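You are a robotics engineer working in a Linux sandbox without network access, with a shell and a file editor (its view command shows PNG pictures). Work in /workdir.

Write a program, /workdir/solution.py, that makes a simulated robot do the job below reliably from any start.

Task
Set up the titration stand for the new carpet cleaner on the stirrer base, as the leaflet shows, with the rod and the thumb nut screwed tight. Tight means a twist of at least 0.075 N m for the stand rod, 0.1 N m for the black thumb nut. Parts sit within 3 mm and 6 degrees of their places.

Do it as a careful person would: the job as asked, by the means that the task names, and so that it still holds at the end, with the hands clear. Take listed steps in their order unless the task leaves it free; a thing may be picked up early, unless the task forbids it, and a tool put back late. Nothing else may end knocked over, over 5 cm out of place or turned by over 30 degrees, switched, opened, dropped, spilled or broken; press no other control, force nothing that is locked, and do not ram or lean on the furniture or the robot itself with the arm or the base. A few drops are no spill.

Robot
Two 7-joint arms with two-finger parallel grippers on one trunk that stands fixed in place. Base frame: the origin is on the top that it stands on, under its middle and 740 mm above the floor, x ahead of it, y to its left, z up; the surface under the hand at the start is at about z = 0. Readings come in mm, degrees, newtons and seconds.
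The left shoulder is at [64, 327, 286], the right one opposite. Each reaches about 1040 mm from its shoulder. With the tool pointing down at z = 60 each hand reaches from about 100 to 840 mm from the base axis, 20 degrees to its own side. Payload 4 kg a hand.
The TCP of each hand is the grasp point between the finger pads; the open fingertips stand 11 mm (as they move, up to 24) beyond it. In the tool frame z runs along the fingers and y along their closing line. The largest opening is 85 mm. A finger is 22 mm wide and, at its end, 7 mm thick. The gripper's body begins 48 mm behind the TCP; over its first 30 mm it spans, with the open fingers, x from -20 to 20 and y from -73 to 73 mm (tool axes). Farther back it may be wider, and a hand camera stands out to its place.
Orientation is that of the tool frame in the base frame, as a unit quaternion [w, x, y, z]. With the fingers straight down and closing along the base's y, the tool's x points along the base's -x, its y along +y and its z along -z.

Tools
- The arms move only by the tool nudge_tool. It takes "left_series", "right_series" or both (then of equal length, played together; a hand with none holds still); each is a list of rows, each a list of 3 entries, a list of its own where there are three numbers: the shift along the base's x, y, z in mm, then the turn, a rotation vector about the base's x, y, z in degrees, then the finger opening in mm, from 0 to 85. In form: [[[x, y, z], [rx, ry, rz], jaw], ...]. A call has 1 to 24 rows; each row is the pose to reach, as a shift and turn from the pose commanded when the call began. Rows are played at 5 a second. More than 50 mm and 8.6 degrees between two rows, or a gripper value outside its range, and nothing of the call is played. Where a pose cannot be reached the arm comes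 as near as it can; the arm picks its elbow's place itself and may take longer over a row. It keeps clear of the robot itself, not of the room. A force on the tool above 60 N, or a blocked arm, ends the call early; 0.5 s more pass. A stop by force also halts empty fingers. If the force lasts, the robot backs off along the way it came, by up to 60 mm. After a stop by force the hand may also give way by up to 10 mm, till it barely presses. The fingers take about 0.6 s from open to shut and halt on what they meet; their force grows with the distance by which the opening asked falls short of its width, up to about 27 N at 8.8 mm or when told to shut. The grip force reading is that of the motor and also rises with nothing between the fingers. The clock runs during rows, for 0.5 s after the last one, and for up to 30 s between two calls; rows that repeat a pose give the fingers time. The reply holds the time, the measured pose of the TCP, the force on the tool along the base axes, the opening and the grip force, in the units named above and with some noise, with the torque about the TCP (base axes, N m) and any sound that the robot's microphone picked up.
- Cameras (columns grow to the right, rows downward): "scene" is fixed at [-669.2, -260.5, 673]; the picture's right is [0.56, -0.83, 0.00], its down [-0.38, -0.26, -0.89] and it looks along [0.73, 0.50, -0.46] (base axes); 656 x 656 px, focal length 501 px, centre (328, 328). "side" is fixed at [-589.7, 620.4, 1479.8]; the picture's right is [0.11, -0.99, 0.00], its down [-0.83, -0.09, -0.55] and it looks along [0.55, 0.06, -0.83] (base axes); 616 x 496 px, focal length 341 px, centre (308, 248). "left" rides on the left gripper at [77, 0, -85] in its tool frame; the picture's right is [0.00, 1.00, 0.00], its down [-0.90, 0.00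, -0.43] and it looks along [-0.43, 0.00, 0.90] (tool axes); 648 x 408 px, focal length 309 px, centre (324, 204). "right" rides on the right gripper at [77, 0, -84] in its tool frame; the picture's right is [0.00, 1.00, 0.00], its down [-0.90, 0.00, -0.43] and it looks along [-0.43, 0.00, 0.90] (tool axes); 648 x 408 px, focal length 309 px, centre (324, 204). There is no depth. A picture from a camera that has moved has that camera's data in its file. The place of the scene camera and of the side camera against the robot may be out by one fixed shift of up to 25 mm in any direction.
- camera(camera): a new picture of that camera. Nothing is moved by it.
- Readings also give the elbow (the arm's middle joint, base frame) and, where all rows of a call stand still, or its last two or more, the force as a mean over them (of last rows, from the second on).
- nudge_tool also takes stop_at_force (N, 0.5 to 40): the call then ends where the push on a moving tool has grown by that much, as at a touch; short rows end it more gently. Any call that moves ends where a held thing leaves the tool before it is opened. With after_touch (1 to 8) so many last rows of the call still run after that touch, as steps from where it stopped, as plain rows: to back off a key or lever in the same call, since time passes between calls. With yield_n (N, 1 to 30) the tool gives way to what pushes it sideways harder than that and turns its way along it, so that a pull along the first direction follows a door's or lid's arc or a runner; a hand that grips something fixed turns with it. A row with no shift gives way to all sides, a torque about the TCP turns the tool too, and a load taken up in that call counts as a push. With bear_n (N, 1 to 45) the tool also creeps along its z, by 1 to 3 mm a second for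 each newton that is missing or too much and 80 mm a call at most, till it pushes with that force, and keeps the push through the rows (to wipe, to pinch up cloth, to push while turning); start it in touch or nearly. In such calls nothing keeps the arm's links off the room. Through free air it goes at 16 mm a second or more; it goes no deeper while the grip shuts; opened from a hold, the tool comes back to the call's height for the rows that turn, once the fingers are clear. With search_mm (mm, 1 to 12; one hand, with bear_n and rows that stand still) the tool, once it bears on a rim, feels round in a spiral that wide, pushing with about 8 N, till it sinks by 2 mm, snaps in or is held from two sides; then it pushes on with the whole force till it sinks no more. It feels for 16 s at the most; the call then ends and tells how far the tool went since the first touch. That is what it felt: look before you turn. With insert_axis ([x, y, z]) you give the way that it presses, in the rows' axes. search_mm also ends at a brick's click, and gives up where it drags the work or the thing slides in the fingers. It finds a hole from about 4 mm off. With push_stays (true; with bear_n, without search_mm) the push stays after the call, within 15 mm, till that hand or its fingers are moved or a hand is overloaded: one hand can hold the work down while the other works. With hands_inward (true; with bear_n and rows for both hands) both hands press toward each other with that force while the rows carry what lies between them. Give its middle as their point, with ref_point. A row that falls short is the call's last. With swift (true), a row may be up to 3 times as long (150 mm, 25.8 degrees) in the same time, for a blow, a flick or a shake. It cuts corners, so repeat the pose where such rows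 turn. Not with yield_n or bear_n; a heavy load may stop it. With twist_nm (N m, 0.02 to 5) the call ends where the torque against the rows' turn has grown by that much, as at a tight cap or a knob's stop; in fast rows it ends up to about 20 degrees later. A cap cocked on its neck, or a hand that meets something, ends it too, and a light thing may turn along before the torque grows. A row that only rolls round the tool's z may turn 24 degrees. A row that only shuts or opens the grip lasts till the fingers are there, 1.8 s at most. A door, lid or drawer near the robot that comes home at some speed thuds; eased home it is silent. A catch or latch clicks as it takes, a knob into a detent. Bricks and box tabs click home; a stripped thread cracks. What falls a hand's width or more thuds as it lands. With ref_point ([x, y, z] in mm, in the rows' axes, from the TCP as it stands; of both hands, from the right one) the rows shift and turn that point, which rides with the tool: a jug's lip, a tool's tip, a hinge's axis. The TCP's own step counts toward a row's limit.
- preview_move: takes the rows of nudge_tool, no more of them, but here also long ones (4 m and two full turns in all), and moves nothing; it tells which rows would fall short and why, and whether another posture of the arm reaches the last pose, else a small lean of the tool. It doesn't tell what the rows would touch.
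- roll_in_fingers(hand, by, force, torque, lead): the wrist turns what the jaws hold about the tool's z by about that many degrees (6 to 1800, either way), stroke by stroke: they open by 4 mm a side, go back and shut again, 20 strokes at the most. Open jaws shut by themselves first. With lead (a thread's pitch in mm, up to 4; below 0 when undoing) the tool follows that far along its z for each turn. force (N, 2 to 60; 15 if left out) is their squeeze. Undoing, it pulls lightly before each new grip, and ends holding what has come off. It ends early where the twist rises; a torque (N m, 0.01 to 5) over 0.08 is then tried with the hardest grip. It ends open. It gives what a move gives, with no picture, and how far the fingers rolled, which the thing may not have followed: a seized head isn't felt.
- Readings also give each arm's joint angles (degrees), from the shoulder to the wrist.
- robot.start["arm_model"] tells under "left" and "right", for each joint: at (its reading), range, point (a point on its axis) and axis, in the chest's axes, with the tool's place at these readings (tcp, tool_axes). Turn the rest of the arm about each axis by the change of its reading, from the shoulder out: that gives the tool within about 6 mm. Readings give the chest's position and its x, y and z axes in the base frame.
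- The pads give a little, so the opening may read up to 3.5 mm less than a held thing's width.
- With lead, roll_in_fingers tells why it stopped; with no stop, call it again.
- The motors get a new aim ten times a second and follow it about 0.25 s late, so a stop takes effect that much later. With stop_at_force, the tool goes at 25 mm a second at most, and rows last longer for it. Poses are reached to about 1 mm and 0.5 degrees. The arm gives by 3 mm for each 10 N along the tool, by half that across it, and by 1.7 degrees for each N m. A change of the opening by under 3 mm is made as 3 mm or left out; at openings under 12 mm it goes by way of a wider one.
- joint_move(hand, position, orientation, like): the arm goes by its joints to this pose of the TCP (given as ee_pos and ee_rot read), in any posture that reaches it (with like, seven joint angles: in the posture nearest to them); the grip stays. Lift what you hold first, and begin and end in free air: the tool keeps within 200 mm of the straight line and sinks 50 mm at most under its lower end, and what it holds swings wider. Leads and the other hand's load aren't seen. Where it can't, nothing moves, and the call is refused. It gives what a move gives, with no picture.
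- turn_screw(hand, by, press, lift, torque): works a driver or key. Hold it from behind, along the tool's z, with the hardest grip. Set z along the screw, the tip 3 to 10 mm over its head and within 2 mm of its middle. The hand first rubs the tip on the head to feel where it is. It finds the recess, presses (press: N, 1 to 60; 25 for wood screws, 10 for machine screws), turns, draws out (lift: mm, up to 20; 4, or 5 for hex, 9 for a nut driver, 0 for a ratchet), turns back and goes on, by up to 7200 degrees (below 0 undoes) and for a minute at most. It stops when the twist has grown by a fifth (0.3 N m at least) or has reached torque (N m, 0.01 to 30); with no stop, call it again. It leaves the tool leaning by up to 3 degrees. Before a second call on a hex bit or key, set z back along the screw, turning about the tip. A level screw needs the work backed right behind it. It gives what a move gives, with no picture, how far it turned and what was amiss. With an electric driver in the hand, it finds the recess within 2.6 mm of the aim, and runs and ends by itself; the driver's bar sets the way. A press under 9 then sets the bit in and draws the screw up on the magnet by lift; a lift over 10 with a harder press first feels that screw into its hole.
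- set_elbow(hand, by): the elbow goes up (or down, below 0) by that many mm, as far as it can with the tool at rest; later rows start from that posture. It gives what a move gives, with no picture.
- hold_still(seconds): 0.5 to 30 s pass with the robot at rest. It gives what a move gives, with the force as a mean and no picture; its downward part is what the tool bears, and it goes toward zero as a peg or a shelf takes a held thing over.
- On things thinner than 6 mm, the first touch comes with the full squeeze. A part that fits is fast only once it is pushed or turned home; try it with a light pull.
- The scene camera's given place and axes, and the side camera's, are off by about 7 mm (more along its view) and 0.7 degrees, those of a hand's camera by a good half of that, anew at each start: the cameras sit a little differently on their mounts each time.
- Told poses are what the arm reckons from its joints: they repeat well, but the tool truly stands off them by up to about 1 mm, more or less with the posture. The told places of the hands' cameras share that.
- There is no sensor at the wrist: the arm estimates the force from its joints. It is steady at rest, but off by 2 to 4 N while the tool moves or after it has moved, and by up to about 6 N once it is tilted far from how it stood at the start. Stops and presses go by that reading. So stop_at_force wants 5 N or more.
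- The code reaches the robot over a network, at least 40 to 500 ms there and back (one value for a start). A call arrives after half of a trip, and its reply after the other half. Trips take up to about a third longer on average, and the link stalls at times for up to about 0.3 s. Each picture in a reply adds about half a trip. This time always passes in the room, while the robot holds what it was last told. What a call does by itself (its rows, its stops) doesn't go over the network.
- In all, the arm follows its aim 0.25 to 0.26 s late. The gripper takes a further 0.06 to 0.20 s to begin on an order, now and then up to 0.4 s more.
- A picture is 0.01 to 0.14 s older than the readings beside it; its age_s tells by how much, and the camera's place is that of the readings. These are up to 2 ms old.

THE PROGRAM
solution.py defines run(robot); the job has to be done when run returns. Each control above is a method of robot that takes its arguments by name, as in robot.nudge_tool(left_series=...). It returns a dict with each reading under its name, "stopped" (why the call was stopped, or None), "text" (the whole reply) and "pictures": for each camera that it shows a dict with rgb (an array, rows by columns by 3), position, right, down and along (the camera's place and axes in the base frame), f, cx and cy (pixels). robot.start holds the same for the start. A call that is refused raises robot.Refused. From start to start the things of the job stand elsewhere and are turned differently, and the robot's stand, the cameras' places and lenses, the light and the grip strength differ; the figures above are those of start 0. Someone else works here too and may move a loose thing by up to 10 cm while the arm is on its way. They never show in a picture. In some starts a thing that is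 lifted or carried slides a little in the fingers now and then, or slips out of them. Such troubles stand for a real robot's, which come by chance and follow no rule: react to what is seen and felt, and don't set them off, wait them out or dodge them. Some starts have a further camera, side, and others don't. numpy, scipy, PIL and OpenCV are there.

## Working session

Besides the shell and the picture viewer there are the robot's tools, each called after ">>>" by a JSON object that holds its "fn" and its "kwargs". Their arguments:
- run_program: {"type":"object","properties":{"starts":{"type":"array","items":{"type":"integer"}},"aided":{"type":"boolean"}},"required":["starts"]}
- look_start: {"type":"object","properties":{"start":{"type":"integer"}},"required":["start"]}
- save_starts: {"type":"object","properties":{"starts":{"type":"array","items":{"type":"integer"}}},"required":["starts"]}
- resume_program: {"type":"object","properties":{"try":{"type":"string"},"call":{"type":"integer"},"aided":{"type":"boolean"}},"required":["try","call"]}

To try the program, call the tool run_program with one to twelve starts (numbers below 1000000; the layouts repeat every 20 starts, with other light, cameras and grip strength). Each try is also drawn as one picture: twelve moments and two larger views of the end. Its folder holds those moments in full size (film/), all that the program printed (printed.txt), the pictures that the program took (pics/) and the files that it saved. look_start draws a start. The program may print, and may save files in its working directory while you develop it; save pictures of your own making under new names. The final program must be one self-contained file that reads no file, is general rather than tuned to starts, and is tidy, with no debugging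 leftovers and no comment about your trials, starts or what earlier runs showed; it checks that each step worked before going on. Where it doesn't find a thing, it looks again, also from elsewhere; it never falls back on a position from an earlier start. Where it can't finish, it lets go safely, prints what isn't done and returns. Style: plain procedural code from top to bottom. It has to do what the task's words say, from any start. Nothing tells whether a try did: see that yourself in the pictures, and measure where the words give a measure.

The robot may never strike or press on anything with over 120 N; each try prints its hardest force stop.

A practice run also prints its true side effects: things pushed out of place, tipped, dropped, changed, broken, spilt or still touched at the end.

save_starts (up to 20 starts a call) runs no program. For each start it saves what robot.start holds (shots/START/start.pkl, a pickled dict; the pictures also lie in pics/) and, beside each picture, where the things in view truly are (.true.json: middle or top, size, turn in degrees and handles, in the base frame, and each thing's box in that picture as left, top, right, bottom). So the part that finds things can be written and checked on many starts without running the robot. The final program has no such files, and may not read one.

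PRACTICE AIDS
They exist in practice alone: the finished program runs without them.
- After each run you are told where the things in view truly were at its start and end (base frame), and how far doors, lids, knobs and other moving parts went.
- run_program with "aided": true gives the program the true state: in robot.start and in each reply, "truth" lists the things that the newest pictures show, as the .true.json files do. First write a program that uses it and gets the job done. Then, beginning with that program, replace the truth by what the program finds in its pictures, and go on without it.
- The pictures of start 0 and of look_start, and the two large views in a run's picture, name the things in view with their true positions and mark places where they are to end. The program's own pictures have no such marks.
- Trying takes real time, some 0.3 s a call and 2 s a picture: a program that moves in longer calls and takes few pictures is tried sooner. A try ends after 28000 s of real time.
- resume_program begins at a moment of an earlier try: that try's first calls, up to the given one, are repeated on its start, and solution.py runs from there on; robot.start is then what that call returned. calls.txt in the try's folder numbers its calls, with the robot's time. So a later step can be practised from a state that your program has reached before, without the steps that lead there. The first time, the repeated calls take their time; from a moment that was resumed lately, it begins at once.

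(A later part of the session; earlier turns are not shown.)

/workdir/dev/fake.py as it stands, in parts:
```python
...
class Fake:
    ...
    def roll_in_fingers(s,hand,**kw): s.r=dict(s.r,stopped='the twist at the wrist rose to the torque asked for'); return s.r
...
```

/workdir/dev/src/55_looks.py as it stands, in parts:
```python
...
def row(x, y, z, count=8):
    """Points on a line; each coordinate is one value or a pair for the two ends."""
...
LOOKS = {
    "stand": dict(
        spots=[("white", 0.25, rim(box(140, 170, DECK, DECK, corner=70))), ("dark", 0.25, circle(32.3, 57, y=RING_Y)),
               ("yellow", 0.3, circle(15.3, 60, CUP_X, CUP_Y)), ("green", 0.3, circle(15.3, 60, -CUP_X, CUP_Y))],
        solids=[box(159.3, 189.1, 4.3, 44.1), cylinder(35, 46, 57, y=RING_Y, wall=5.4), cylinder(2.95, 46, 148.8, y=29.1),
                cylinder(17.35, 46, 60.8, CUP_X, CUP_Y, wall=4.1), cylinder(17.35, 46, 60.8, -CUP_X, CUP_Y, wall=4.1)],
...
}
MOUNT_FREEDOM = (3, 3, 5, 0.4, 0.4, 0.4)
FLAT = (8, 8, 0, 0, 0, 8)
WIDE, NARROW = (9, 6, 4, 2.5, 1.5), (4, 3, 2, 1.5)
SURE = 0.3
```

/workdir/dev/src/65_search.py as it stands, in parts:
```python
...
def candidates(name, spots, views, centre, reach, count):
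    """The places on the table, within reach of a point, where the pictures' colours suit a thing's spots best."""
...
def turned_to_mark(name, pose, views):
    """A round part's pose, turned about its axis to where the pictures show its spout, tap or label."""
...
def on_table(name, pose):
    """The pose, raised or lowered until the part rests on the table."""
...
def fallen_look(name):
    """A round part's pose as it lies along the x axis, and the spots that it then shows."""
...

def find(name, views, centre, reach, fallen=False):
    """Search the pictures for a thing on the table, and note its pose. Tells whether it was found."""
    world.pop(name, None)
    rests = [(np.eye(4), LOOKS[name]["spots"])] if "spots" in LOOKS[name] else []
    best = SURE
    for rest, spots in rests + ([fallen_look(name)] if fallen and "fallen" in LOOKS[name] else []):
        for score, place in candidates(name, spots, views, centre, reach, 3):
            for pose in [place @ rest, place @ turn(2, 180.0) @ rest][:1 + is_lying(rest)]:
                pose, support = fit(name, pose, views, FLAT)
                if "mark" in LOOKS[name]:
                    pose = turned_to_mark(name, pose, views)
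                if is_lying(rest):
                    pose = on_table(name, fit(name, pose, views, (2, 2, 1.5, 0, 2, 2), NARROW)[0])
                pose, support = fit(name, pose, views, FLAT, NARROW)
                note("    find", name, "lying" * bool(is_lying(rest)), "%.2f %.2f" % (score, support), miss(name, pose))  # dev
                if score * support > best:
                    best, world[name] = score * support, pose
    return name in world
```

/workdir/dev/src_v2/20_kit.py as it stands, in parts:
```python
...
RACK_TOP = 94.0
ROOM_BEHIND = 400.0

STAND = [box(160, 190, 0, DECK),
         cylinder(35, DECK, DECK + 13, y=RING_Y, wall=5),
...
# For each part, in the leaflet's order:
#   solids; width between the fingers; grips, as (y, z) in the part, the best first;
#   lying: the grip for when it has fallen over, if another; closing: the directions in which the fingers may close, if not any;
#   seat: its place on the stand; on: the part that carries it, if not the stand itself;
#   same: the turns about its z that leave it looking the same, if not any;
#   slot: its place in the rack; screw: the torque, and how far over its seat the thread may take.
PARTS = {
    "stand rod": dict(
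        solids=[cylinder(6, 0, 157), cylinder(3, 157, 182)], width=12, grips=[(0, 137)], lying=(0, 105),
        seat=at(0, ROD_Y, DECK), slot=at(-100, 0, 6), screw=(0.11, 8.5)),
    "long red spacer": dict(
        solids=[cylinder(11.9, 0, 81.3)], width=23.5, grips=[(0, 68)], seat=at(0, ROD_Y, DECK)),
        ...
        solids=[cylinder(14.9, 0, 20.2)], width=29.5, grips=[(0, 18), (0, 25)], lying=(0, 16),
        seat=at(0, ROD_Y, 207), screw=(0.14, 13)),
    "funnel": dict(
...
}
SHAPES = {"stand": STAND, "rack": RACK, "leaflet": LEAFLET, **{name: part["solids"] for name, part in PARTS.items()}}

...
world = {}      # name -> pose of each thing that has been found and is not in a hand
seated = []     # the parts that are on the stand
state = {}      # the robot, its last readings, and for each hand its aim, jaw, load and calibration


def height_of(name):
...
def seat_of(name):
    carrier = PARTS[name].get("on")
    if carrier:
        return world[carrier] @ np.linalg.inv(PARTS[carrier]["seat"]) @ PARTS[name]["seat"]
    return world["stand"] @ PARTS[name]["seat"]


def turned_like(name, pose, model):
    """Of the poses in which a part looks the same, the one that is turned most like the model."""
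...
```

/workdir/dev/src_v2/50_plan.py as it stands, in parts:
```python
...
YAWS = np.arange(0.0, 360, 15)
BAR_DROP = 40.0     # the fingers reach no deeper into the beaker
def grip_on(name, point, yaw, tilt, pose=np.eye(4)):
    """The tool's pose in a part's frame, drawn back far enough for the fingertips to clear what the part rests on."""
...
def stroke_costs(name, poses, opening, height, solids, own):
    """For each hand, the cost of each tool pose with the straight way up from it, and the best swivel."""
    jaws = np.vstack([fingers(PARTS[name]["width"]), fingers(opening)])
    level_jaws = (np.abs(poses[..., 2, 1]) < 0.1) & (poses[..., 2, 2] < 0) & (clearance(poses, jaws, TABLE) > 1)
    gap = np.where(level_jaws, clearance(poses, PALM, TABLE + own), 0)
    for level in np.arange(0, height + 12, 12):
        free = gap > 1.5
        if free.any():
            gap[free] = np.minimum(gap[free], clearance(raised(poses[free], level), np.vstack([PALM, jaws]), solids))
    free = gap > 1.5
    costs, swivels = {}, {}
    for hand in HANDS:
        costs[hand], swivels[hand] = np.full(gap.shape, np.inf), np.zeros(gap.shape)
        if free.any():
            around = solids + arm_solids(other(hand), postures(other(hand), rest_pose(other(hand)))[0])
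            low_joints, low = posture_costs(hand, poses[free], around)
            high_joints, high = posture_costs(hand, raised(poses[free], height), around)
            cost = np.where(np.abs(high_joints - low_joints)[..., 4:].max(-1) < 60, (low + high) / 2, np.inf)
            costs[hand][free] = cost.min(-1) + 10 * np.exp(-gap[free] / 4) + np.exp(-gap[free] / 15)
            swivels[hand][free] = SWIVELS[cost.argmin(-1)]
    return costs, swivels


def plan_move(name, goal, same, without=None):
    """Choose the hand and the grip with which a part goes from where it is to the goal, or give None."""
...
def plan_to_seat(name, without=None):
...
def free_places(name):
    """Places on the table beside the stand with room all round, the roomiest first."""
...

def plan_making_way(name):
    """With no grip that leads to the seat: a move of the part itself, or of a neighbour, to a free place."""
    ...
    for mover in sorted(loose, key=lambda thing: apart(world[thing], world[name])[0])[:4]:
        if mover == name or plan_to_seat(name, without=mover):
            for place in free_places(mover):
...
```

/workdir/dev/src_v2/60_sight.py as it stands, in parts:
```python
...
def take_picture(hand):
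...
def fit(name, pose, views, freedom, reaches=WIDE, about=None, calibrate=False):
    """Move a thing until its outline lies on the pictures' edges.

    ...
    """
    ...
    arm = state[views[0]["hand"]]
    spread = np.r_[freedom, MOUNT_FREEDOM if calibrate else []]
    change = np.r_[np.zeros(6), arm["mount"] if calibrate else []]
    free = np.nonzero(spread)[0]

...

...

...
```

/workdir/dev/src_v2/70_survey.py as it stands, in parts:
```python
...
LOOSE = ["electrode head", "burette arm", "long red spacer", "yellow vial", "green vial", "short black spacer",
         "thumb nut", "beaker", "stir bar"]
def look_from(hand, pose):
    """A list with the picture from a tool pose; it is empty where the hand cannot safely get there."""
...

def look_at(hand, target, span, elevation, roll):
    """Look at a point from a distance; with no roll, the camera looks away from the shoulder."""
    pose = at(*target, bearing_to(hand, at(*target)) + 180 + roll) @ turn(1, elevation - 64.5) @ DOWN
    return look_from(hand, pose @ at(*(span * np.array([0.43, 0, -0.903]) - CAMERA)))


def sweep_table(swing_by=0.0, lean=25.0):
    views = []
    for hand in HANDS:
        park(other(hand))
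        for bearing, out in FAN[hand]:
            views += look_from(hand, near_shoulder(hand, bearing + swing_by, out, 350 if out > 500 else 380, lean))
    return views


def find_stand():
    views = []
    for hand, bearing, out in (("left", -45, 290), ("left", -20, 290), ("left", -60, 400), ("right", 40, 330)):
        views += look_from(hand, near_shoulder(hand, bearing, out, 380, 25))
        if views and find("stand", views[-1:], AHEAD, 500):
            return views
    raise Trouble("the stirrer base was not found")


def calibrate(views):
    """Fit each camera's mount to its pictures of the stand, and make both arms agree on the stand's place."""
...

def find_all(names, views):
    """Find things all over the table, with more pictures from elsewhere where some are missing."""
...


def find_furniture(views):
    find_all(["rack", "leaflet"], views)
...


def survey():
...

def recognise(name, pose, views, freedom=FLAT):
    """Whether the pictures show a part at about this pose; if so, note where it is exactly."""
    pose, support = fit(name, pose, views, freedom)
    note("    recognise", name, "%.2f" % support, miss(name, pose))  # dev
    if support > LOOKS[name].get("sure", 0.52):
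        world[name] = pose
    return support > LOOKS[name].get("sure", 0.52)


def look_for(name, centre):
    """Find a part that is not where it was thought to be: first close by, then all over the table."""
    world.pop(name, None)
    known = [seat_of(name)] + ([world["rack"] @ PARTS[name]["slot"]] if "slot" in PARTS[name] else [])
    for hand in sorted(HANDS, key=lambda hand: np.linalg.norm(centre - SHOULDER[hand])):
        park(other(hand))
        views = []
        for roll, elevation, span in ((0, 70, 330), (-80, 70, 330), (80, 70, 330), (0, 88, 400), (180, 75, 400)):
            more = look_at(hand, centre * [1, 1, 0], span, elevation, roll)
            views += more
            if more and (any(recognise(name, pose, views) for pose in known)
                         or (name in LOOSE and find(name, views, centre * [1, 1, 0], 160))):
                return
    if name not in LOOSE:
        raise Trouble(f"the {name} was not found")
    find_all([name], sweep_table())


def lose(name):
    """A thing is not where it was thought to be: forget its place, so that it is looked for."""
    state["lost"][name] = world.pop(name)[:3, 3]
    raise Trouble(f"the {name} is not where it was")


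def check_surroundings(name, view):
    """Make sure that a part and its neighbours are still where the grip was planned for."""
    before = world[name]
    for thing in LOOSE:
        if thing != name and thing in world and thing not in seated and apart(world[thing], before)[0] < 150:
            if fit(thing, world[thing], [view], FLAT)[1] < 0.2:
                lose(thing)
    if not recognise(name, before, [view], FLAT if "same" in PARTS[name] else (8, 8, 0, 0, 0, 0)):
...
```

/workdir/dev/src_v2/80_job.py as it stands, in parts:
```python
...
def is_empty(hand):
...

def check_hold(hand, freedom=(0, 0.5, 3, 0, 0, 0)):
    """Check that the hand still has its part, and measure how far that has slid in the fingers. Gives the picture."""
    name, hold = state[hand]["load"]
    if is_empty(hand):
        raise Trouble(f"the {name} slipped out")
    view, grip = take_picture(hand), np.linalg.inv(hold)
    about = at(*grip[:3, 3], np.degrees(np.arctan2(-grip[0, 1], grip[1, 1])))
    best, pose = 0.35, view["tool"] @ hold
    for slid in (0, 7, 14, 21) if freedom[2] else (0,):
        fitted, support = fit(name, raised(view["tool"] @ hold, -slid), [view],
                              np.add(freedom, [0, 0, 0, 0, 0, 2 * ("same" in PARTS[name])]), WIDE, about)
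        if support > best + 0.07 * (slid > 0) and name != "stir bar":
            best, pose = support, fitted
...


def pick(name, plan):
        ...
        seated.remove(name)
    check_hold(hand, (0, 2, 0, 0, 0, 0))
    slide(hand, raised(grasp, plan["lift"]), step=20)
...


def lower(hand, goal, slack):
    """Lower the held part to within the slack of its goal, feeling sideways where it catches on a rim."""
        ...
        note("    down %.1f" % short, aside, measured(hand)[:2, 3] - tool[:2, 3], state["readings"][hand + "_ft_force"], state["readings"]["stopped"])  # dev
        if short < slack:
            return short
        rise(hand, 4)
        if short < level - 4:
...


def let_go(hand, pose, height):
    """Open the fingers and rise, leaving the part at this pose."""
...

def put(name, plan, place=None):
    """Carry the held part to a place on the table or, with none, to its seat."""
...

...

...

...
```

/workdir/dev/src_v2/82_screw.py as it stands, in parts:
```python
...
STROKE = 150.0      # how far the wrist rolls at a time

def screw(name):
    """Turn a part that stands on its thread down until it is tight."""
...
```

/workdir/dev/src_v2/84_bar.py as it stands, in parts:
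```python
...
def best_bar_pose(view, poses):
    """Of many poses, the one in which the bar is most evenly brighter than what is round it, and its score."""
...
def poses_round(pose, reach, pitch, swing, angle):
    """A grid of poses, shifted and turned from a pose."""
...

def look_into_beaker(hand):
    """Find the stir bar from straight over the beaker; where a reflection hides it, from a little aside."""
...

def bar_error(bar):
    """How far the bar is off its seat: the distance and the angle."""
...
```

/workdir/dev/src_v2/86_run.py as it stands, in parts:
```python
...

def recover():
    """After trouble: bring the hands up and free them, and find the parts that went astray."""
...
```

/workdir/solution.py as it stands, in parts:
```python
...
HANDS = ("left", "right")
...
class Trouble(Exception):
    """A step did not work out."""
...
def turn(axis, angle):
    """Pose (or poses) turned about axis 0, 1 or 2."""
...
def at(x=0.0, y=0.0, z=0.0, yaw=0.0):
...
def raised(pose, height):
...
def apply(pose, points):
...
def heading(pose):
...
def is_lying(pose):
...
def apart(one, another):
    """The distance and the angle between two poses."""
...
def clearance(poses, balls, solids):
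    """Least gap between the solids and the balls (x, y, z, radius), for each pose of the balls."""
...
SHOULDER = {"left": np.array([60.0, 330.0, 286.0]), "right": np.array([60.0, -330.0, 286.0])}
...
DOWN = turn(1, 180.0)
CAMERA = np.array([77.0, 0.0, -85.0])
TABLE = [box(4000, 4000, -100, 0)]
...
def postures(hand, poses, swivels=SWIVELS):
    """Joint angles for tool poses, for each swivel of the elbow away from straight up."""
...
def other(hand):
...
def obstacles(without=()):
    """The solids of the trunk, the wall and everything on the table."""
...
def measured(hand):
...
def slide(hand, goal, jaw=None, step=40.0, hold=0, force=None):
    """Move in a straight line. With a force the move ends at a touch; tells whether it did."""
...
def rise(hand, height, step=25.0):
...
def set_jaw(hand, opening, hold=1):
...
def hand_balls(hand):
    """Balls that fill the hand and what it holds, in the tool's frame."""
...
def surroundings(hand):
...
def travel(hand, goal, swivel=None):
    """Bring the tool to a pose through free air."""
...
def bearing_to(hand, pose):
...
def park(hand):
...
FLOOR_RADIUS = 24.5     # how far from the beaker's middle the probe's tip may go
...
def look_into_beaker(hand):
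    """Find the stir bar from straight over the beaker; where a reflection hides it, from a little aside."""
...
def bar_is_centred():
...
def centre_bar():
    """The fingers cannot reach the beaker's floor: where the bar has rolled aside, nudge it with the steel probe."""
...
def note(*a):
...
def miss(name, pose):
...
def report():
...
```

```bash
cd /workdir; cat > /tmp/w/ed.py <<'E'
def sub(f,a,b,n=1):
    p='/workdir/dev/src/'+f; s=open(p).read(); assert s.count(a)>=1,(f,a)
    if n==1: assert s.count(a)==1,(f,a,s.count(a))
    open(p,'w').write(s.replace(a,b))
def between(f,a,b,new):
    p='/workdir/dev/src/'+f; s=open(p).read(); i=s.index(a); j=s.index(b,i) if b else len(s)
    open(p,'w').write(s[:i]+new+s[j:])
E
cat > /tmp/w/e1.py <<'E'
import sys; sys.path.insert(0,'/tmp/w')
from ed import *
# kit
sub('20_kit.py','''seated = []     # the parts that are on the stand
''','''seated = []     # the parts that are on the stand
lost = []       # the things that have to be looked for; their poses are only guesses
mishaps = []    # hand and tool pose of each grip that has gone wrong
''')
sub('20_kit.py','''    if carrier:
''','''    if carrier in seated:
''')
sub('20_kit.py','''#   solids; width between the fingers; grips, as (y, z) in the part, the best first;
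#   lying: the grip for when it has fallen over, if another; closing: the directions in which the fingers may close, if not any;
''','''#   solids; width between the fingers; grips, as (y, z) in the part, the best first;
#   lying: the grip for when it has fallen over, if another;
#   closing: the directions in which the fingers may close, if not any;
''')
sub('20_kit.py','''slot: its place in the rack; screw: the torque, and how far over its seat the thread may take.''','''slot: its place in the rack; torque: how hard it is screwed down.''')
sub('20_kit.py','screw=(0.11, 8.5)','torque=0.11')
sub('20_kit.py','screw=(0.14, 13)','torque=0.14')
sub('20_kit.py','''ROOM_BEHIND = 400.0
''','''ROOM_BEHIND = 400.0
THREAD = 6.0        # how far over its seat a screwed part stands before it is turned
''')
# looks
sub('55_looks.py','''MOUNT_FREEDOM =''','''# The parts whose outline does not show how they are turned about their axis.
ROUND = [name for name, part in PARTS.items() if "same" not in part] + ["yellow vial", "green vial"]
MOUNT_FREEDOM =''')
sub('60_sight.py','''    spread = np.r_[freedom, MOUNT_FREEDOM if calibrate else []]
''','''    spread = np.r_[freedom, MOUNT_FREEDOM if calibrate else []]
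    spread[5] *= name not in ROUND or is_lying(about)
''')
# search
between('65_search.py','def find(name',None,'''def find(name, views, centre, reach, fallen=False):
    """Search the pictures for a thing on the table, and note its pose. Tells whether it was found."""
    rests = [(np.eye(4), LOOKS[name]["spots"])] if "spots" in LOOKS[name] else []
    best = SURE
    for rest, spots in rests + ([fallen_look(name)] if fallen and "fallen" in LOOKS[name] else []):
        for score, place in candidates(name, spots, views, centre * [1, 1, 0], reach, 3):
            for pose in [place @ rest, place @ turn(2, 180.0) @ rest][:(1 + is_lying(rest)) * (score > best)]:
                pose, support = fit(name, pose, views, FLAT)
                if "mark" in LOOKS[name]:
                    pose = turned_to_mark(name, pose, views)
                if is_lying(rest):
                    pose = on_table(name, fit(name, pose, views, (2, 2, 1.5, 0, 2, 2), NARROW)[0])
                pose, support = fit(name, pose, views, FLAT, NARROW)
                note("    find", name, "lying" * bool(is_lying(rest)), "%.2f %.2f" % (score, support), miss(name, pose))  # dev
                if score * support > best:
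                    best, world[name] = score * support, pose
    return best > SURE
''')
# survey
between('70_survey.py','def look_at(','def sweep_table','''def look_at(hand, target, span, elevation, roll):
    """Look at a point from a distance, or from farther where there is no room.

    With no roll, the camera looks away from the shoulder.
    """
    facing = at(*target, bearing_to(hand, at(*target)) + 180 + roll) @ turn(1, elevation - 64.5) @ DOWN
    for back in (span, span + 50, span + 100):
        pose = facing @ at(*(back * np.array([0.43, 0, -0.903]) - CAMERA))
        if clearance(pose, hand_balls(hand), surroundings(hand)) >= 30:
            return look_from(hand, pose)
    return []


def look_round(target, span, elevation, count):
    """Pictures of a point from several sides, by the nearer hand as far as it gets there."""
    views = []
    for hand in sorted(HANDS, key=lambda hand: abs(np.linalg.norm(target - SHOULDER[hand]) - 480)):
        for roll in (-135, -45, 45, 135, 90, 0, -90):
            if len(views) < count and not state[hand]["load"]:
                park(other(hand))
                views += look_at(hand, target, span, elevation, roll)
    return views


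''')
between('70_survey.py','def find_all(','def find_furniture','''def find_all(names, views, fallen=False):
    """Find things all over the table, with more pictures from elsewhere where some are missing."""
    for swing_by, lean in ((12, 10), (-10, 35), (None, None)):
        names = [name for name in names if not find(name, views, apply(world["stand"], [-100, 0, 0]), 520, fallen)]
        if not names:
            return
        if lean:
            views += sweep_table(swing_by, lean)
    raise Trouble("not found: " + ", ".join(names))


''')
between('70_survey.py','def recognise(',None,'''def recognise(name, pose, views, freedom=FLAT):
    """Whether the pictures show a thing at about this pose; if so, note where it is exactly."""
    pose, support = fit(name, pose, views, freedom)
    note("    recognise", name, "%.2f" % support, miss(name, pose))  # dev
    if support > 0.52:
        world[name] = pose
    return support > 0.52


def middle_of(name):
    return apply(world[name], [0, 0, height_of(name) / 2])


def is_near(name, views, reach):
    """Whether the pictures show a thing in its seat or slot, or on the table, near where it is thought to be."""
    if views and not is_lying(world[name]) and world[name][2, 3] > 3 and recognise(name, world[name], views):
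        if "mark" in LOOKS[name]:
            world[name] = turned_to_mark(name, world[name], views)
        return True
    return bool(views) and find(name, views, middle_of(name), reach, fallen=True)


def look_closely(name):
    """Look at a thing from all round, to be sure of how it lies and how it is turned. Tells whether it is there."""
    return is_near(name, look_round(middle_of(name), 240, 58, 4), 25)


def look_for(name):
    """Find a thing that is not where it was thought to be: first close by, then all over the table."""
    stand = world["stand"]
    if not (is_near(name, look_round(middle_of(name), 360, 72, 4), 230) and look_closely(name)):
        find_all([name], sweep_table(), fallen=True)
        if not look_closely(name):
            raise Trouble(f"the {name} was not found")
    for part in seated:
        world[part] = world["stand"] @ np.linalg.inv(stand) @ world[part]


def lose(name):
    lost.append(name)
    raise Trouble(f"the {name} is not where it was")


def check_surroundings(name, view):
    """Make sure that a part and its neighbours are still where the grip was planned for."""
    before = world[name]
    for thing in LOOSE:
        if thing != name and thing not in seated and apart(world[thing], before)[0] < 150:
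            if fit(thing, world[thing], [view], FLAT)[1] < 0.2:
                lose(thing)
    if not recognise(name, before, [view]):
        lose(name)
    if max(apart(world[name], before)) > 5:
        raise Trouble(f"the {name} has shifted")


def check_stand(view):
    """Measure the stand afresh from where the hand is; what is on it goes along."""
    before = world["stand"]
    pose, support = fit("stand", before, [view], (1, 1, 0, 0, 0, 0.5), NARROW)
    note("    stand %.2f" % support, (np.linalg.inv(before) @ pose)[:2, 3], "%.2f" % heading(np.linalg.inv(before) @ pose))  # dev
    if support < 0.2:
        lose("stand")
    if support > 0.45:
        for name in ["stand"] + seated:
            world[name] = pose @ np.linalg.inv(before) @ world[name]
    if "electrode head" in seated:
        recognise("electrode head", world["electrode head"], [view], (0.5, 0.5, 0, 0, 0, 0.5))
''')
# planner
sub('50_plan.py','''            costs[hand][free] = cost.min(-1) + 10 * np.exp(-gap[free] / 4) + np.exp(-gap[free] / 15)
''','''            costs[hand][free] = cost.min(-1) + 10 * np.exp(-gap[free] / 4) + np.exp(-gap[free] / 15)
            for pose in [pose for user, pose in mishaps if user == hand]:
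                costs[hand] += 3 * np.exp(-(((poses - pose)[..., :3, :] / [0.6, 0.6, 0.6, 40]) ** 2).sum((-1, -2)))
''')
between('50_plan.py','def plan_making_way',None,'''def resting_places(name):
    """Where a part can be set down for a while: upright in its slot, or on the table."""
    if "slot" in PARTS[name]:
        return [world["rack"] @ PARTS[name]["slot"]]
    return list(free_places(name))


def plan_making_way(name):
    """With no grip that leads to the seat: a move of the part itself, or of a neighbour, to another place."""
    loose = {name} | {thing for thing in LOOSE if thing not in seated}
    for mover in sorted(loose, key=lambda thing: apart(world[thing], world[name])[0])[:4]:
        if mover == name or plan_to_seat(name, without=mover):
            for place in resting_places(mover):
                plan = apart(place, world[mover])[0] > 20 and plan_move(mover, place, None)
                if plan:
                    return mover, plan, place
    raise Trouble(f"no grip on the {name} was found")
''')
sub('50_plan.py','''        if mover == name or''','''        if mover == name or''')
# job
sub('80_job.py','''        fitted, support = fit(name, raised(view["tool"] @ hold, -slid), [view],
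                              np.add(freedom, [0, 0, 0, 0, 0, 2 * ("same" in PARTS[name])]), WIDE, about)
''','''        fitted, support = fit(name, raised(view["tool"] @ hold, -slid), [view], freedom, WIDE, about)
''')
sub('80_job.py','freedom=(0, 0.5, 3, 0, 0, 0)','freedom=(0, 0.5, 3, 0, 0, 2)')
sub('80_job.py','check_hold(hand, (0, 2, 0, 0, 0, 0))','check_hold(hand, (0, 2, 0, 0, 0, 2))')
between('80_job.py','def put(name',None,'''def confirm_seat(hand, name):
    """Check from where the hand is that a part stands where it was put, and measure it."""
    freedom = (0.5, 0.5, 3, 0, 0, 0) if "torque" in PARTS[name] else (3, 3, 0, 0, 0, 4)
    if not recognise(name, world[name], [take_picture(hand)], freedom):
        lose(name)


def put(name, plan, place=None):
    """Carry the held part to a resting place or, with none, to its seat."""
    hand, drop = plan["hand"], BAR_DROP if name == "stir bar" and place is None else 0.0
    thread = THREAD if "torque" in PARTS[name] and place is None else 0.0

    def goal():
        return (seat_of(name) if place is None else place) @ turn(2, plan["turn"])

    def over_goal(height):
        return raised(goal() @ np.linalg.inv(state[hand]["load"][1]), drop + height)

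    travel(hand, over_goal(plan["hover"]), plan["swivels"][1])
    view = check_hold(hand)
    if place is None:
        check_stand(view)
    slide(hand, over_goal(plan["hover"]))
    if not drop:
        lower(hand, goal(), thread + 4.5)
    elif slide(hand, over_goal(0), step=10, force=8):
        raise Trouble("the fingers met the beaker")
    let_go(hand, raised(goal(), thread), plan["hover"])
    note("SEAT", name, miss(name, world[name]))  # dev
    if drop:
        look_into_beaker(hand)
    else:
        confirm_seat(hand, name)


def put_back(hand):
    """Set what the hand holds down where it came from or, failing that, on a free place."""
    name, (origin, plan) = state[hand]["load"][0], state[hand]["origin"]
    for goal in [origin] + [on_table(name, at(*(place - origin)[:3, 3]) @ origin) for place in free_places(name)[:3]]:
        try:
            over = raised(goal @ np.linalg.inv(state[hand]["load"][1]), plan["lift"] + 15)
            travel(hand, over, plan["swivels"][0] if goal is origin else None)
            lower(hand, goal, 25)
            let_go(hand, goal, plan["lift"])
            return
        except Trouble:
            if not state[hand]["load"] or is_empty(hand):
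                raise
            draw_up(hand)
    raise Trouble(f"the {name} could not be set down")


def draw_up(hand):
    """Raise a hand until it is clear of everything."""
    column = state[hand]["aim"]
    while clearance(column, hand_balls(hand), obstacles() + TABLE) < 30 and column[2, 3] < 420:
        column = raised(column, 10)
    if column[2, 3] > state[hand]["aim"][2, 3]:
        slide(hand, column, step=10, force=20)
''')
sub('80_job.py','''        if short < slack:
            return short
''','''        if is_empty(hand):
            raise Trouble(f"the {state[hand]['load'][0]} slipped out")
        if short < slack:
            return
''')
sub('80_job.py','''    park(other(hand))
    set_jaw(hand, plan["opening"], hold=0)
    travel(hand, raised(world[name] @ plan["grip"], plan["above"]), plan["swivels"][0])
''','''    park(other(hand))
    state["grip"] = hand, world[name] @ plan["grip"]
    set_jaw(hand, plan["opening"], hold=0)
    travel(hand, raised(world[name] @ plan["grip"], plan["above"]), plan["swivels"][0])
''')
between('82_screw.py','def screw(name)',None,'''def plan_screwing(name, opening):
    """The hand, and the grip on the seated part from which its wrist rolls most freely."""
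    point, rolls = PARTS[name]["grips"][0], np.arange(0.0, STROKE + 1, 15)
    grips = seat_of(name) @ np.array([[grip_on(name, point, yaw - roll, 0.0) for roll in rolls] for yaw in YAWS])
    costs, choices = stroke_costs(name, grips, opening, 70, obstacles(without=[name]), [])[0], []
    for hand in HANDS:
        smooth = np.abs(np.diff(postures(hand, grips)[:, :, 0, 6], axis=1)).max(-1) < 30
        total = np.where(smooth, costs[hand].mean(-1) + costs[hand].max(-1), np.inf)
        choices.append((total.min(), hand, total.argmin()))
    cost, hand, best = min(choices)
    note("screw", name, hand, cost)  # dev
    if not np.isfinite(cost):
        raise Trouble(f"no hand can turn the {name}")
    return hand, grips[best, 0]


def screw(name):
    """Turn a part that stands on its thread down until it is tight."""
    opening, level = PARTS[name]["width"] + 10, seat_of(name)[2, 3]
    hand, grip = plan_screwing(name, opening)
    park(other(hand))
    state["grip"] = hand, grip
    set_jaw(hand, opening, hold=0)
    travel(hand, raised(grip, 75), 0.0)
    confirm_seat(hand, name)
    for stroke in range(30):
        height = np.clip(world[name][2, 3] - level, -1.0, THREAD)
        if slide(hand, raised(grip, height), opening, step=10, force=None if stroke else 10):
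            raise Trouble(f"the fingers met something at the {name}")
        reply = state["robot"].roll_in_fingers(hand=hand, by=STROKE, force=15, torque=PARTS[name]["torque"], lead=1.0)
        state["readings"] = reply
        state[hand]["aim"] = measured(hand)
        world[name] = raised(world[name], -reply["fingers rolled"] / 360)
        if reply["stopped"]:
            break
    note("  screwed", name, "%.1f" % (world[name][2, 3] - level), stroke, reply["stopped"], reply["fingers rolled"], reply[hand + "_ft_torque"])  # dev
    rise(hand, 70)
    world[name] = seat_of(name)
    confirm_seat(hand, name)
    if "torque asked for" not in str(reply["stopped"]) or world[name][2, 3] > level + 3:
        raise Trouble(f"the {name} did not come tight on its seat")
    world[name] = seat_of(name)
''')
between('86_run.py','def recover()',None,'''def note_drop(hand):
    """A part has left the fingers: it is thought to be back where it came from, on its seat, or under the hand."""
    name, hold = state[hand]["load"]
    under = at(*(measured(hand) @ hold)[:2, 3])
    places = [state[hand]["origin"][0], seat_of(name), under]
    world[name] = next(place for place in places if np.linalg.norm((place - under)[:2, 3]) < 20)
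    state[hand]["load"] = None
    lost.append(name)


def free_hands():
    """Bring both hands up, and set down what they hold."""
    for hand in HANDS:
        if state[hand]["load"]:
            set_jaw(hand, 0.0, hold=2)
            if is_empty(hand):
                note_drop(hand)
        draw_up(hand)
        if state[hand]["load"]:
            put_back(hand)


def recover():
    """After trouble: free the hands, and find the things that went astray."""
    free_hands()
    while lost:
        look_for(lost[0])
        lost.pop(0)


def is_on_seat(name):
    off = (np.linalg.inv(seat_of(name)) @ world[name])[:3, 3]
    if name == "stir bar":
        return np.linalg.norm(off) < FLOOR_RADIUS
    askew = apart(world[name], turned_like(name, seat_of(name), world[name]))[1]
    return np.linalg.norm(off[:2]) < 3 and off[2] < 4 + THREAD * ("torque" in PARTS[name]) and askew < 5


def install(name):
    """Bring one part to its seat, starting over after any trouble."""
    troubled = False
    for _ in range(10):
        try:
            state["grip"] = None
            if troubled:
                recover()
            elif name in ROUND and "mark" in LOOKS[name] and not look_closely(name):
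                lose(name)
            troubled = False
            if not is_on_seat(name):
                plan = plan_to_seat(name)
                mover, plan, place = (name, plan, None) if plan else plan_making_way(name)
                pick(mover, plan)
                put(mover, plan, place)
            if is_on_seat(name):
                if name not in seated:
                    seated.append(name)
                if "torque" in PARTS[name]:
                    screw(name)
                if name == "stir bar":
                    centre_bar()
                return
        except Trouble as trouble:
            print(f"{name}: {trouble}")
            note("TROUBLE", name, trouble)  # dev
            troubled = True
            if state["grip"] and not lost:
                mishaps.append(state["grip"])
    raise Trouble(f"the {name} could not be set up")


def run(robot):
    for record in (world, seated, lost, mishaps):
        record.clear()
    state.update(robot=robot, readings=robot.start, clutter=285.0)
    for hand in HANDS:
        state[hand] = dict(jaw=85.0, load=None, mount=np.zeros(6), shift=np.zeros(3))
        state[hand]["aim"] = measured(hand)
    to_do = list(PARTS)
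    try:
        survey()
        while to_do:
            install(to_do[0])
            to_do.pop(0)
    except Trouble as trouble:
        print(f"Stopped: {trouble}.")
        note("STOPPED", trouble)  # dev
    if "stir bar" in seated and not bar_is_centred():
        to_do.append("centring the stir bar")
    try:
        free_hands()
        for hand in HANDS if "stand" in world else []:
            park(hand)
    except Trouble as trouble:
        to_do.append(f"drawing the hands back ({trouble})")
    report()  # dev
    print("Not done: " + ", ".join(to_do) + "." if to_do else "The titration stand is set up.")
''')
E
python3 /tmp/w/e1.py && sh dev/build.sh && grep -n '"screw"\|state\["lost"\]' dev/src/*; python3 -m pyflakes solution.py 2>&1 | head
```

```text
1673 /workdir/solution.py
dev/src/82_screw.py:18:    note("screw", name, hand, cost)  # dev
python3.13: No module named pyflakes
```

```bash
cd /workdir; cat > /tmp/w/e2.py <<'E'
import sys; sys.path.insert(0,'/tmp/w')
from ed import *
between('84_bar.py','def look_into_beaker','def bar_error','''def shows_bar_in_beaker(view):
    """Whether a picture shows the stir bar on the beaker's floor; if so, note where."""
    seat = seat_of("stir bar")
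    poses = poses_round(seat, 22, 1, 90, 6)
    inside = np.linalg.norm(apply(poses, row((-13, 13), 0, 0, 2)) - seat[:3, 3], axis=-1).max(-1) < FLOOR_RADIUS
    pose, score = best_bar_pose(view, poses_round(best_bar_pose(view, poses[inside])[0], 1, 0.25, 5, 0.5))
    note("  in beaker %.2f" % score, (np.linalg.inv(seat) @ pose)[:2, 3], "%.0f" % heading(np.linalg.inv(seat) @ pose), miss("stir bar", pose))  # dev
    if score > 0.65:
        world["stir bar"] = pose
    return score > 0.65


def look_into_beaker(hand):
    """Find the stir bar from straight over the beaker; where a reflection hides it, from a little aside."""
    aim = state[hand]["aim"]
    for aside in ((0, 0), (20, 0), (-10, 18), (-10, -18)):
        pose = at(*(seat_of("stir bar")[:3, 3] - apply(aim, CAMERA))[:2] + aside) @ aim
        while clearance(pose, hand_balls(hand), obstacles()) < 12:
            pose = raised(pose, 10)
        travel(hand, pose)
        view = check_hold(hand) if state[hand]["load"] else take_picture(hand)
        check_stand(view)
        if shows_bar_in_beaker(view):
            return
    lose("stir bar")


''')
between('70_survey.py','def is_near','def look_closely','''def is_near(name, views, reach):
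    """Whether the pictures show a thing in its seat or slot, or on the table, near where it is thought to be."""
    if not views:
        return False
    if world[name][2, 3] > 3 and not is_lying(world[name]):
        if name == "stir bar" and any(shows_bar_in_beaker(view) for view in views):
            return True
        if name != "stir bar" and recognise(name, world[name], views):
            if "mark" in LOOKS[name]:
                world[name] = turned_to_mark(name, world[name], views)
            return True
    return find(name, views, middle_of(name), reach, fallen=True)


''')
sub('86_run.py','''            elif name in ROUND and "mark" in LOOKS[name] and not look_closely(name):
                lose(name)
            troubled = False
            if not is_on_seat(name):
''','''                troubled = False
            if not is_on_seat(name):
                if name in VIALS and not look_closely(name):
                    lose(name)
''')
sub('55_looks.py','''+ ["yellow vial", "green vial"]''','''+ VIALS''')
sub('20_kit.py','''SHAPES = {''','''VIALS = ["yellow vial", "green vial"]
SHAPES = {''')
E
python3 /tmp/w/e2.py && sh dev/build.sh; (python3 /tmp/t9.py 0 > /tmp/o0.txt 2>&1 &  python3 /tmp/t9.py 1 > /tmp/o1.txt 2>&1; wait); cat /tmp/o0.txt /tmp/o1.txt
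```

```text
1685 /workdir/solution.py
0 rod:l2/0 spac:l6/-24 beak:r2/-6 bar:r7/0 head:l3/-12y26 prob:l3/-12 elec:l3/0 spac:r4/0 bure:l1/0 arm:l2/0 nut:l10/-6 funn:l2/0 vial:l3/12 vial:l3/12 7s
2 rod:r2/0 spac:r7/36 beak:l2/0 bar:r7/0 head:r3/-12y26 prob:r2/0 elec:r2/0 spac:l5/0 bure:r1/0 arm:r2/0 nut:l4/0 funn:r2/0 vial:l2/12 vial:r3/0 6s
4 rod:l2/0 spac:r6/-24 beak:l1/0 bar:r9/0 head:l2/-12y26 prob:l3/-12 elec:l3/0 spac:l4/0 bure:l1/0 arm:r2/-12 nut:r4/0 funn:l2/0 vial:l3/12 vial:l3/12 7s
6 rod:l2/0 spac:l6/-24 beak:l2/0 bar:l7/0 head:l3/-12y26 prob:l2/0 elec:l2/0 spac:l4/0 bure:l1/0 arm:l4/18 nut:l4/0 funn:l2/0 vial:l3/0 vial:l3/12 7s
8 rod:l2/0 spac:r6/-24 beak:r2/0 [WAY stir bar 13] bar:r7/0 head:l3/-12y26 prob:l3/-12 elec:l3/0 spac:r4/0 bure:l1/0 arm:l2/0 nut:l4/0 funn:l2/0 vial:l3/12 vial:r3/18 7s
10 rod:r2/0 spac:r6/-24 beak:l2/0 bar:r9/12 head:l3/-12y26 prob:r2/0 elec:r2/0 spac:r5/12 bure:r1/0 arm:r2/0 nut:r4/0 funn:r2/0 vial:l5/24 vial:r2/12 7s
12 rod:l2/0 spac:r6/-24 beak:l2/0 bar:r11/-12 head:l3/-12y26 prob:l2/0 elec:l2/0 spac:l4/0 bure:l1/0 arm:l3/0 nut:r4/0 funn:l2/0 vial:l4/-18 vial:l3/12 8s
14 rod:l2/0 spac:r6/-24 beak:l2/-12 bar:l7/0 head:l2/-12y26 prob:l2/0 elec:l2/0 spac:l4/0 bure:l1/0 arm:l2/0 nut:r6/18 funn:l2/0 vial:l3/6 vial:l3/12 7s
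16 rod:l2/0 spac:r6/-24 beak:l1/0 bar:l8/0 head:l3/-12y26 prob:l3/-12 elec:l3/0 spac:l4/0 bure:l1/0 arm:l2/0 nut:r4/0 funn:l2/0 vial:l3/12 vial:r3/12 7s
18 rod:l2/0 spac:r6/-24 beak:l2/0 bar:r7/0 head:r3/-12y26 prob:l3/-12 elec:l3/0 spac:r4/0 bure:l1/0 arm:r2/0 nut:l6/12 funn:l2/0 vial:l3/12 vial:l3/12 8s
1 rod:r2/0 spac:r6/-24 beak:l1/0 bar:l8/0 head:r3/-12y26 prob:r2/0 elec:r2/0 spac:r5/-18 bure:r1/0 arm:r4/0 nut:r4/12 funn:r2/0 vial:l3/12 vial:l3/12 7s
3 rod:r2/0 spac:l6/-24 beak:r2/6 bar:r7/0 head:r3/-12y26 prob:r2/0 elec:r2/0 spac:r4/0 bure:r1/0 arm:r2/0 nut:r6/6 funn:r2/0 vial:l3/12 vial:l3/12 7s
5 rod:l2/0 spac:r6/-24 beak:l1/0 bar:l8/0 head:l3/-12y26 prob:l2/0 elec:l2/0 spac:l4/0 bure:l1/0 arm:l2/0 nut:r5/0 funn:l2/0 vial:l4/12 vial:l3/12 8s
7 rod:l2/0 spac:r6/-24 beak:l3/-12 bar:r7/0 head:l3/-12y26 prob:l2/0 elec:l2/0 spac:l4/0 bure:l1/0 arm:l2/6 nut:l4/0 funn:l2/0 vial:l4/6 vial:l3/12 7s
9 rod:l2/0 spac:l6/-24 beak:l1/0 bar:r8/0 head:l3/-18y26 prob:l2/0 elec:l2/0 spac:l4/0 bure:l1/0 arm:l3/6 nut:r4/0 funn:l2/0 vial:l3/0 vial:l2/12 8s
11 rod:l2/0 spac:l6/-24 beak:l2/0 bar:r8/0 head:l2/-12y26 prob:l2/0 elec:l2/0 spac:l4/0 bure:l1/0 arm:l2/0 nut:r4/0 funn:l2/0 vial:l3/6 vial:l2/12 8s
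13 rod:r2/0 spac:l6/-24 beak:l2/0 bar:l8/0 head:l3/24y26 prob:r2/0 elec:r2/0 spac:r4/0 bure:r1/0 arm:r7/-18y14 nut:l5/18 funn:r2/0 vial:l3/12 vial:r2/12 7s
15 rod:l2/0 spac:r6/-24 beak:l1/0 bar:r11/12 head:l3/-12y26 prob:l3/-12 elec:l3/0 spac:l4/0 bure:l1/0 arm:r2/0 nut:l4/0 funn:l2/0 vial:l3/12 vial:l3/12 7s
17 rod:l2/0 spac:r6/-24 beak:l2/0 bar:r10/12 head:l3/-12y26 prob:l3/-12 elec:l3/0 spac:l4/0 bure:l1/0 arm:l2/0 nut:r4/0 funn:l2/0 vial:r3/12 vial:l3/12 8s
19 rod:l2/0 spac:l6/-24 beak:l2/0 bar:l8/0 head:l3/-12y26 prob:l2/0 elec:l2/0 spac:l4/0 bure:l1/0 arm:l2/0 nut:l4/0 funn:l2/0 vial:l4/12 [WAY green vial 2] vial:l3/12 8s
```

```bash
cd /workdir; df -h . | tail -1; du -sh runs
```

```text
/dev/vda        252G  6.7G   75G   9% /
3.8G	runs
```

>>> {"fn": "run_program", "kwargs": {"starts": [0,8,19,3], "aided": true}}

```text
start 0: the program ran to its end; ended at 1345 s after 523 calls; force stops 0; side effects: none; picture: runs/027_start0/film.png
truly, at the start (base frame, mm): titration beaker middle [290.0, 344.0, 41.0], turned 122.0 degrees; large stir bar middle [372.0, 148.0, 4.0], turned 110.0 degrees; long red spacer middle [371.0, 444.0, 41.0], turned 64.0 degrees; short black spacer middle [314.0, 195.0, 25.0], turned 165.0 degrees; electrode head middle [516.0, 259.0, 10.0], turned -11.0 degrees; plug-head pH electrode middle [42.0, -177.0, 77.0], turned -135.0 degrees; temperature probe middle [7.0, -212.0, 78.0], turned -135.0 degrees; short burette middle [116.0, -109.0, 140.0], turned -135.0 degrees; burette arm middle [420.0, 76.0, 6.0], turned -88.0 degrees; burette funnel middle [78.0, -141.0, 98.0], turned -135.0 degrees; green cleaner vial middle [601.0, 325.0, 33.0], turned 134.0 degrees; yellow cleaner vial middle [572.0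, 177.0, 33.0], turned -90.0 degrees; stand rod middle [148.0, -71.0, 98.0], turned -135.0 degrees; black thumb nut middle [44.0, -81.0, 10.0], turned 110.0 degrees; leaflet middle [576.0, -6.0, 133.0], turned -135.0 degrees; titration stirrer base middle [222.0, 68.0, 75.0], turned -135.0 degrees
truly, at the end (base frame, mm): titration beaker middle [212.0, 79.0, 86.0], turned -135.0 degrees; large stir bar middle [212.0, 78.0, 53.0], turned 45.0 degrees; long red spacer middle [277.0, 15.0, 86.0], turned 173.0 degrees; short black spacer middle [277.0, 14.0, 171.0], turned 165.0 degrees; electrode head middle [239.0, 51.0, 136.0], turned -135.0 degrees; plug-head pH electrode middle [216.0, 95.0, 129.0], turned -150.0 degrees; temperature probe middle [195.0, 74.0, 130.0], turned -135.0 degrees; short burette middle [227.0, 62.0, 192.0], turned -134.0 degrees; burette arm middle [250.0, 40.0, 201.0], turned 46.0 degrees; burette funnel middle [225.0, 65.0, 278.0], turned -105.0 degrees; green cleaner vial middle [223.0, 150.0, 78.0], turned -135.0 degrees; yellow cleaner vial middle [140.0, 67.0, 78.0], turned -135.0 degrees; stand rod middle [276.0, 14.0, 137.0], turned -86.0 degrees; black thumb nut middle [276.0, 14.0, 217.0], turned 84.0 degrees
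truly, parts that move: light switch rocker turns from -7 (shut) to 7 (open) degrees: 7 at the start, 7 to 7 on the way, 7 at the end
burette arm: the left hand did not get where it was sent
The titration stand is set up.

start 8: the program ran to its end; ended at 689 s after 195 calls; force stops 0; side effects: none; picture: runs/027_start8/film.png
truly, at the start (base frame, mm): titration beaker middle [343.0, 226.0, 41.0], turned -93.0 degrees; long red spacer middle [401.0, 353.0, 41.0], turned 13.0 degrees; short black spacer middle [195.0, 235.0, 25.0], turned -173.0 degrees; electrode head middle [494.0, 176.0, 10.0], turned -159.0 degrees; plug-head pH electrode middle [42.0, -177.0, 77.0], turned -135.0 degrees; temperature probe middle [7.0, -212.0, 78.0], turned -135.0 degrees; short burette middle [116.0, -109.0, 140.0], turned -135.0 degrees; burette arm middle [420.0, 472.0, 6.0], turned -111.0 degrees; burette funnel middle [78.0, -141.0, 98.0], turned -135.0 degrees; green cleaner vial middle [597.0, 200.0, 33.0], turned -1.0 degrees; yellow cleaner vial middle [673.0, 278.0, 33.0], turned 119.0 degrees; stand rod middle [149.0, -71.0, 98.0], turned -135.0 degrees; black thumb nut middle [374.0, 18.0, 10.0], turned 152.0 degrees; leaflet middle [545.0, -42.0, 133.0], turned -136.0 degrees; titration stirrer base middle [222.0, 68.0, 75.0], turned -135.0 degrees; light switch rocker middle [838.0, 82.0, 453.0], turned to 7.0 degrees (shut -7.0, open 7.0)
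truly, at the end (base frame, mm): titration beaker middle [212.0, 78.0, 86.0], turned -134.0 degrees; large stir bar middle [66.0, -60.0, 4.0], turned 48.0 degrees; long red spacer middle [276.0, 15.0, 86.0], turned 52.0 degrees; short black spacer middle [195.0, 235.0, 25.0], turned -173.0 degrees; electrode head middle [494.0, 176.0, 10.0], turned -159.0 degrees; plug-head pH electrode middle [42.0, -177.0, 77.0], turned -135.0 degrees; temperature probe middle [7.0, -212.0, 78.0], turned -135.0 degrees; short burette middle [116.0, -109.0, 140.0], turned -135.0 degrees; burette arm middle [420.0, 472.0, 6.0], turned -111.0 degrees; burette funnel middle [78.0, -141.0, 98.0], turned -135.0 degrees; green cleaner vial middle [597.0, 200.0, 33.0], turned -1.0 degrees; yellow cleaner vial middle [673.0, 278.0, 33.0], turned 119.0 degrees; stand rod middle [276.0, 14.0, 137.0], turned -91.0 degrees; black thumb nut middle [374.0, 18.0, 10.0], turned 152.0 degrees; leaflet middle [545.0, -42.0, 133.0], turned -136.0 degrees
truly, parts that move: light switch rocker turns from -7 (shut) to 7 (open) degrees: 7 at the start, 7 to 7 on the way, 7 at the end
stir bar: the stir bar is not where it was
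stir bar: no grip on the stir bar was found
stir bar: no grip on the stir bar was found
stir bar: no grip on the stir bar was found
stir bar: no grip on the stir bar was found
stir bar: no grip on the stir bar was found
stir bar: no grip on the stir bar was found
stir bar: no grip on the stir bar was found
stir bar: no grip on the stir bar was found
stir bar: no grip on the stir bar was found
Stopped: the stir bar could not be set up.
Not done: stir bar, electrode head, temperature probe, pH electrode, short black spacer, burette, burette arm, thumb nut, funnel, yellow vial, green vial.

start 19: the program crashed; ended at 724 s after 281 calls; force stops 0; side effects: ti head is still touched; picture: runs/027_start19/film.png
truly, at the start (base frame, mm): titration beaker middle [543.0, 649.0, 41.0], turned 154.0 degrees; long red spacer middle [798.0, 292.0, 41.0], turned -1.0 degrees; short black spacer middle [631.0, 518.0, 25.0], turned 140.0 degrees; electrode head middle [646.0, 337.0, 10.0], turned 3.0 degrees; plug-head pH electrode middle [184.0, -35.0, 77.0], turned -135.0 degrees; temperature probe middle [148.0, -71.0, 78.0], turned -135.0 degrees; short burette middle [258.0, 32.0, 140.0], turned -135.0 degrees; burette arm middle [425.0, 382.0, 6.0], turned -55.0 degrees; burette funnel middle [219.0, 0.0, 98.0], turned -135.0 degrees; green cleaner vial middle [836.0, 355.0, 33.0], turned 110.0 degrees; yellow cleaner vial middle [467.0, 469.0, 33.0], turned -120.0 degrees; stand rod middle [290.0, 71.0, 98.0], turned -135.0 degrees; black thumb nut middle [447.0, 74.0, 10.0], turned 132.0 degrees; titration stirrer base middle [363.0, 210.0, 75.0], turned -135.0 degrees; leaflet middle [649.0, 64.0, 133.0], turned -134.0 degrees
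truly, at the end (base frame, mm): titration beaker middle [355.0, 219.0, 86.0], turned -136.0 degrees; long red spacer middle [417.0, 155.0, 86.0], turned 0.0 degrees; short black spacer middle [631.0, 518.0, 25.0], turned 140.0 degrees; electrode head middle [383.0, 189.0, 276.0], turned -134.0 degrees; plug-head pH electrode middle [184.0, -35.0, 77.0], turned -135.0 degrees; temperature probe middle [148.0, -71.0, 78.0], turned -135.0 degrees; short burette middle [258.0, 32.0, 140.0], turned -135.0 degrees; burette arm middle [425.0, 382.0, 6.0], turned -55.0 degrees; burette funnel middle [219.0, 0.0, 98.0], turned -135.0 degrees; green cleaner vial middle [836.0, 355.0, 33.0], turned 110.0 degrees; yellow cleaner vial middle [467.0, 469.0, 33.0], turned -120.0 degrees; stand rod middle [417.0, 156.0, 137.0], turned -53.0 degrees; black thumb nut middle [447.0, 74.0, 10.0], turned 132.0 degrees; titration stirrer base middle [363.0, 210.0, 75.0], turned -135.0 degrees; leaflet middle [649.0, 64.0, 133.0], turned -134.0 degrees; tissue box middle [198.0, -389.0, 85.0], turned -123.0 degrees
truly, parts that move: light switch rocker turns from -7 (shut) to 7 (open) degrees: 7 at the start, 7 to 7 on the way, 7 at the end
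beaker: the beaker is not where it was
electrode head: the electrode head does not go down
Traceback (most recent call last):
  File "solution.py", line 1646, in run
    install(to_do[0])
    ~~~~~~~^^^^^^^^^^
  File "solution.py", line 1609, in install
    recover()
    ~~~~~~~^^
  File "solution.py", line 1588, in recover
    free_hands()
    ~~~~~~~~~~^^
  File "solution.py", line 1583, in free_hands
    put_back(hand)
    ~~~~~~~~^^^^^^
  File "solution.py", line 1373, in put_back
    for goal in [origin] + [on_table(name, at(*(place - origin)[:3, 3]) @ origin) for place in free_places(name)[:3]]:
                            ~~~~~~~~^^^^^^^^^^^^^^^^^^^^^^^^^^^^^^^^^^^^^^^^^^^^^
  File "solution.py", line 1016, in on_table
    rims = np.vstack([rim(solid, level) for solid in SHAPES[name] if solid[2] for level in (1, -1)])
ValueError: need at least one array to concatenate

start 3: the program ran to its end; ended at 1218 s after 480 calls; force stops 0; side effects: none; picture: runs/027_start3/film.png
truly, at the start (base frame, mm): titration beaker middle [190.0, 270.0, 41.0], turned -31.0 degrees; long red spacer middle [151.0, -18.0, 41.0], turned 149.0 degrees; short black spacer middle [221.0, 67.0, 25.0], turned -95.0 degrees; electrode head middle [341.0, 166.0, 10.0], turned -69.0 degrees; plug-head pH electrode middle [355.0, -445.0, 77.0], turned -90.0 degrees; temperature probe middle [355.0, -495.0, 78.0], turned -90.0 degrees; short burette middle [359.0, -345.0, 140.0], turned -90.0 degrees; burette arm middle [376.0, 8.0, 6.0], turned 80.0 degrees; burette funnel middle [355.0, -395.0, 98.0], turned -90.0 degrees; green cleaner vial middle [555.0, 332.0, 33.0], turned 135.0 degrees; yellow cleaner vial middle [373.0, 264.0, 33.0], turned -115.0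 degrees; stand rod middle [355.0, -295.0, 98.0], turned -90.0 degrees; black thumb nut middle [268.0, -417.0, 10.0], turned -120.0 degrees; leaflet middle [616.0, 25.0, 133.0], turned -90.0 degrees; tissue box middle [615.0, -685.0, 85.0], turned -78.0 degrees; titration stirrer base middle [308.0, -145.0, 75.0], turned -90.0 degrees
truly, at the end (base frame, mm): titration beaker middle [296.0, -146.0, 86.0], turned -92.0 degrees; large stir bar middle [296.0, -144.0, 53.0], turned -90.0 degrees; long red spacer middle [385.0, -145.0, 86.0], turned -83.0 degrees; short black spacer middle [385.0, -146.0, 171.0], turned -125.0 degrees; electrode head middle [334.0, -146.0, 136.0], turned -89.0 degrees; plug-head pH electrode middle [286.0, -132.0, 129.0], turned 75.0 degrees; temperature probe middle [286.0, -163.0, 130.0], turned -14.0 degrees; short burette middle [317.0, -146.0, 192.0], turned -89.0 degrees; burette arm middle [350.0, -145.0, 201.0], turned 91.0 degrees; burette funnel middle [312.0, -146.0, 278.0], turned -44.0 degrees; green cleaner vial middle [252.0, -86.0, 78.0], turned -87.0 degrees; yellow cleaner vial middle [253.0, -203.0, 78.0], turned -93.0 degrees; black thumb nut middle [385.0, -145.0, 217.0], turned -109.0 degrees
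truly, parts that move: light switch rocker turns from -7 (shut) to 7 (open) degrees: 7 at the start, 7 to 7 on the way, 7 at the end
The titration stand is set up.
```

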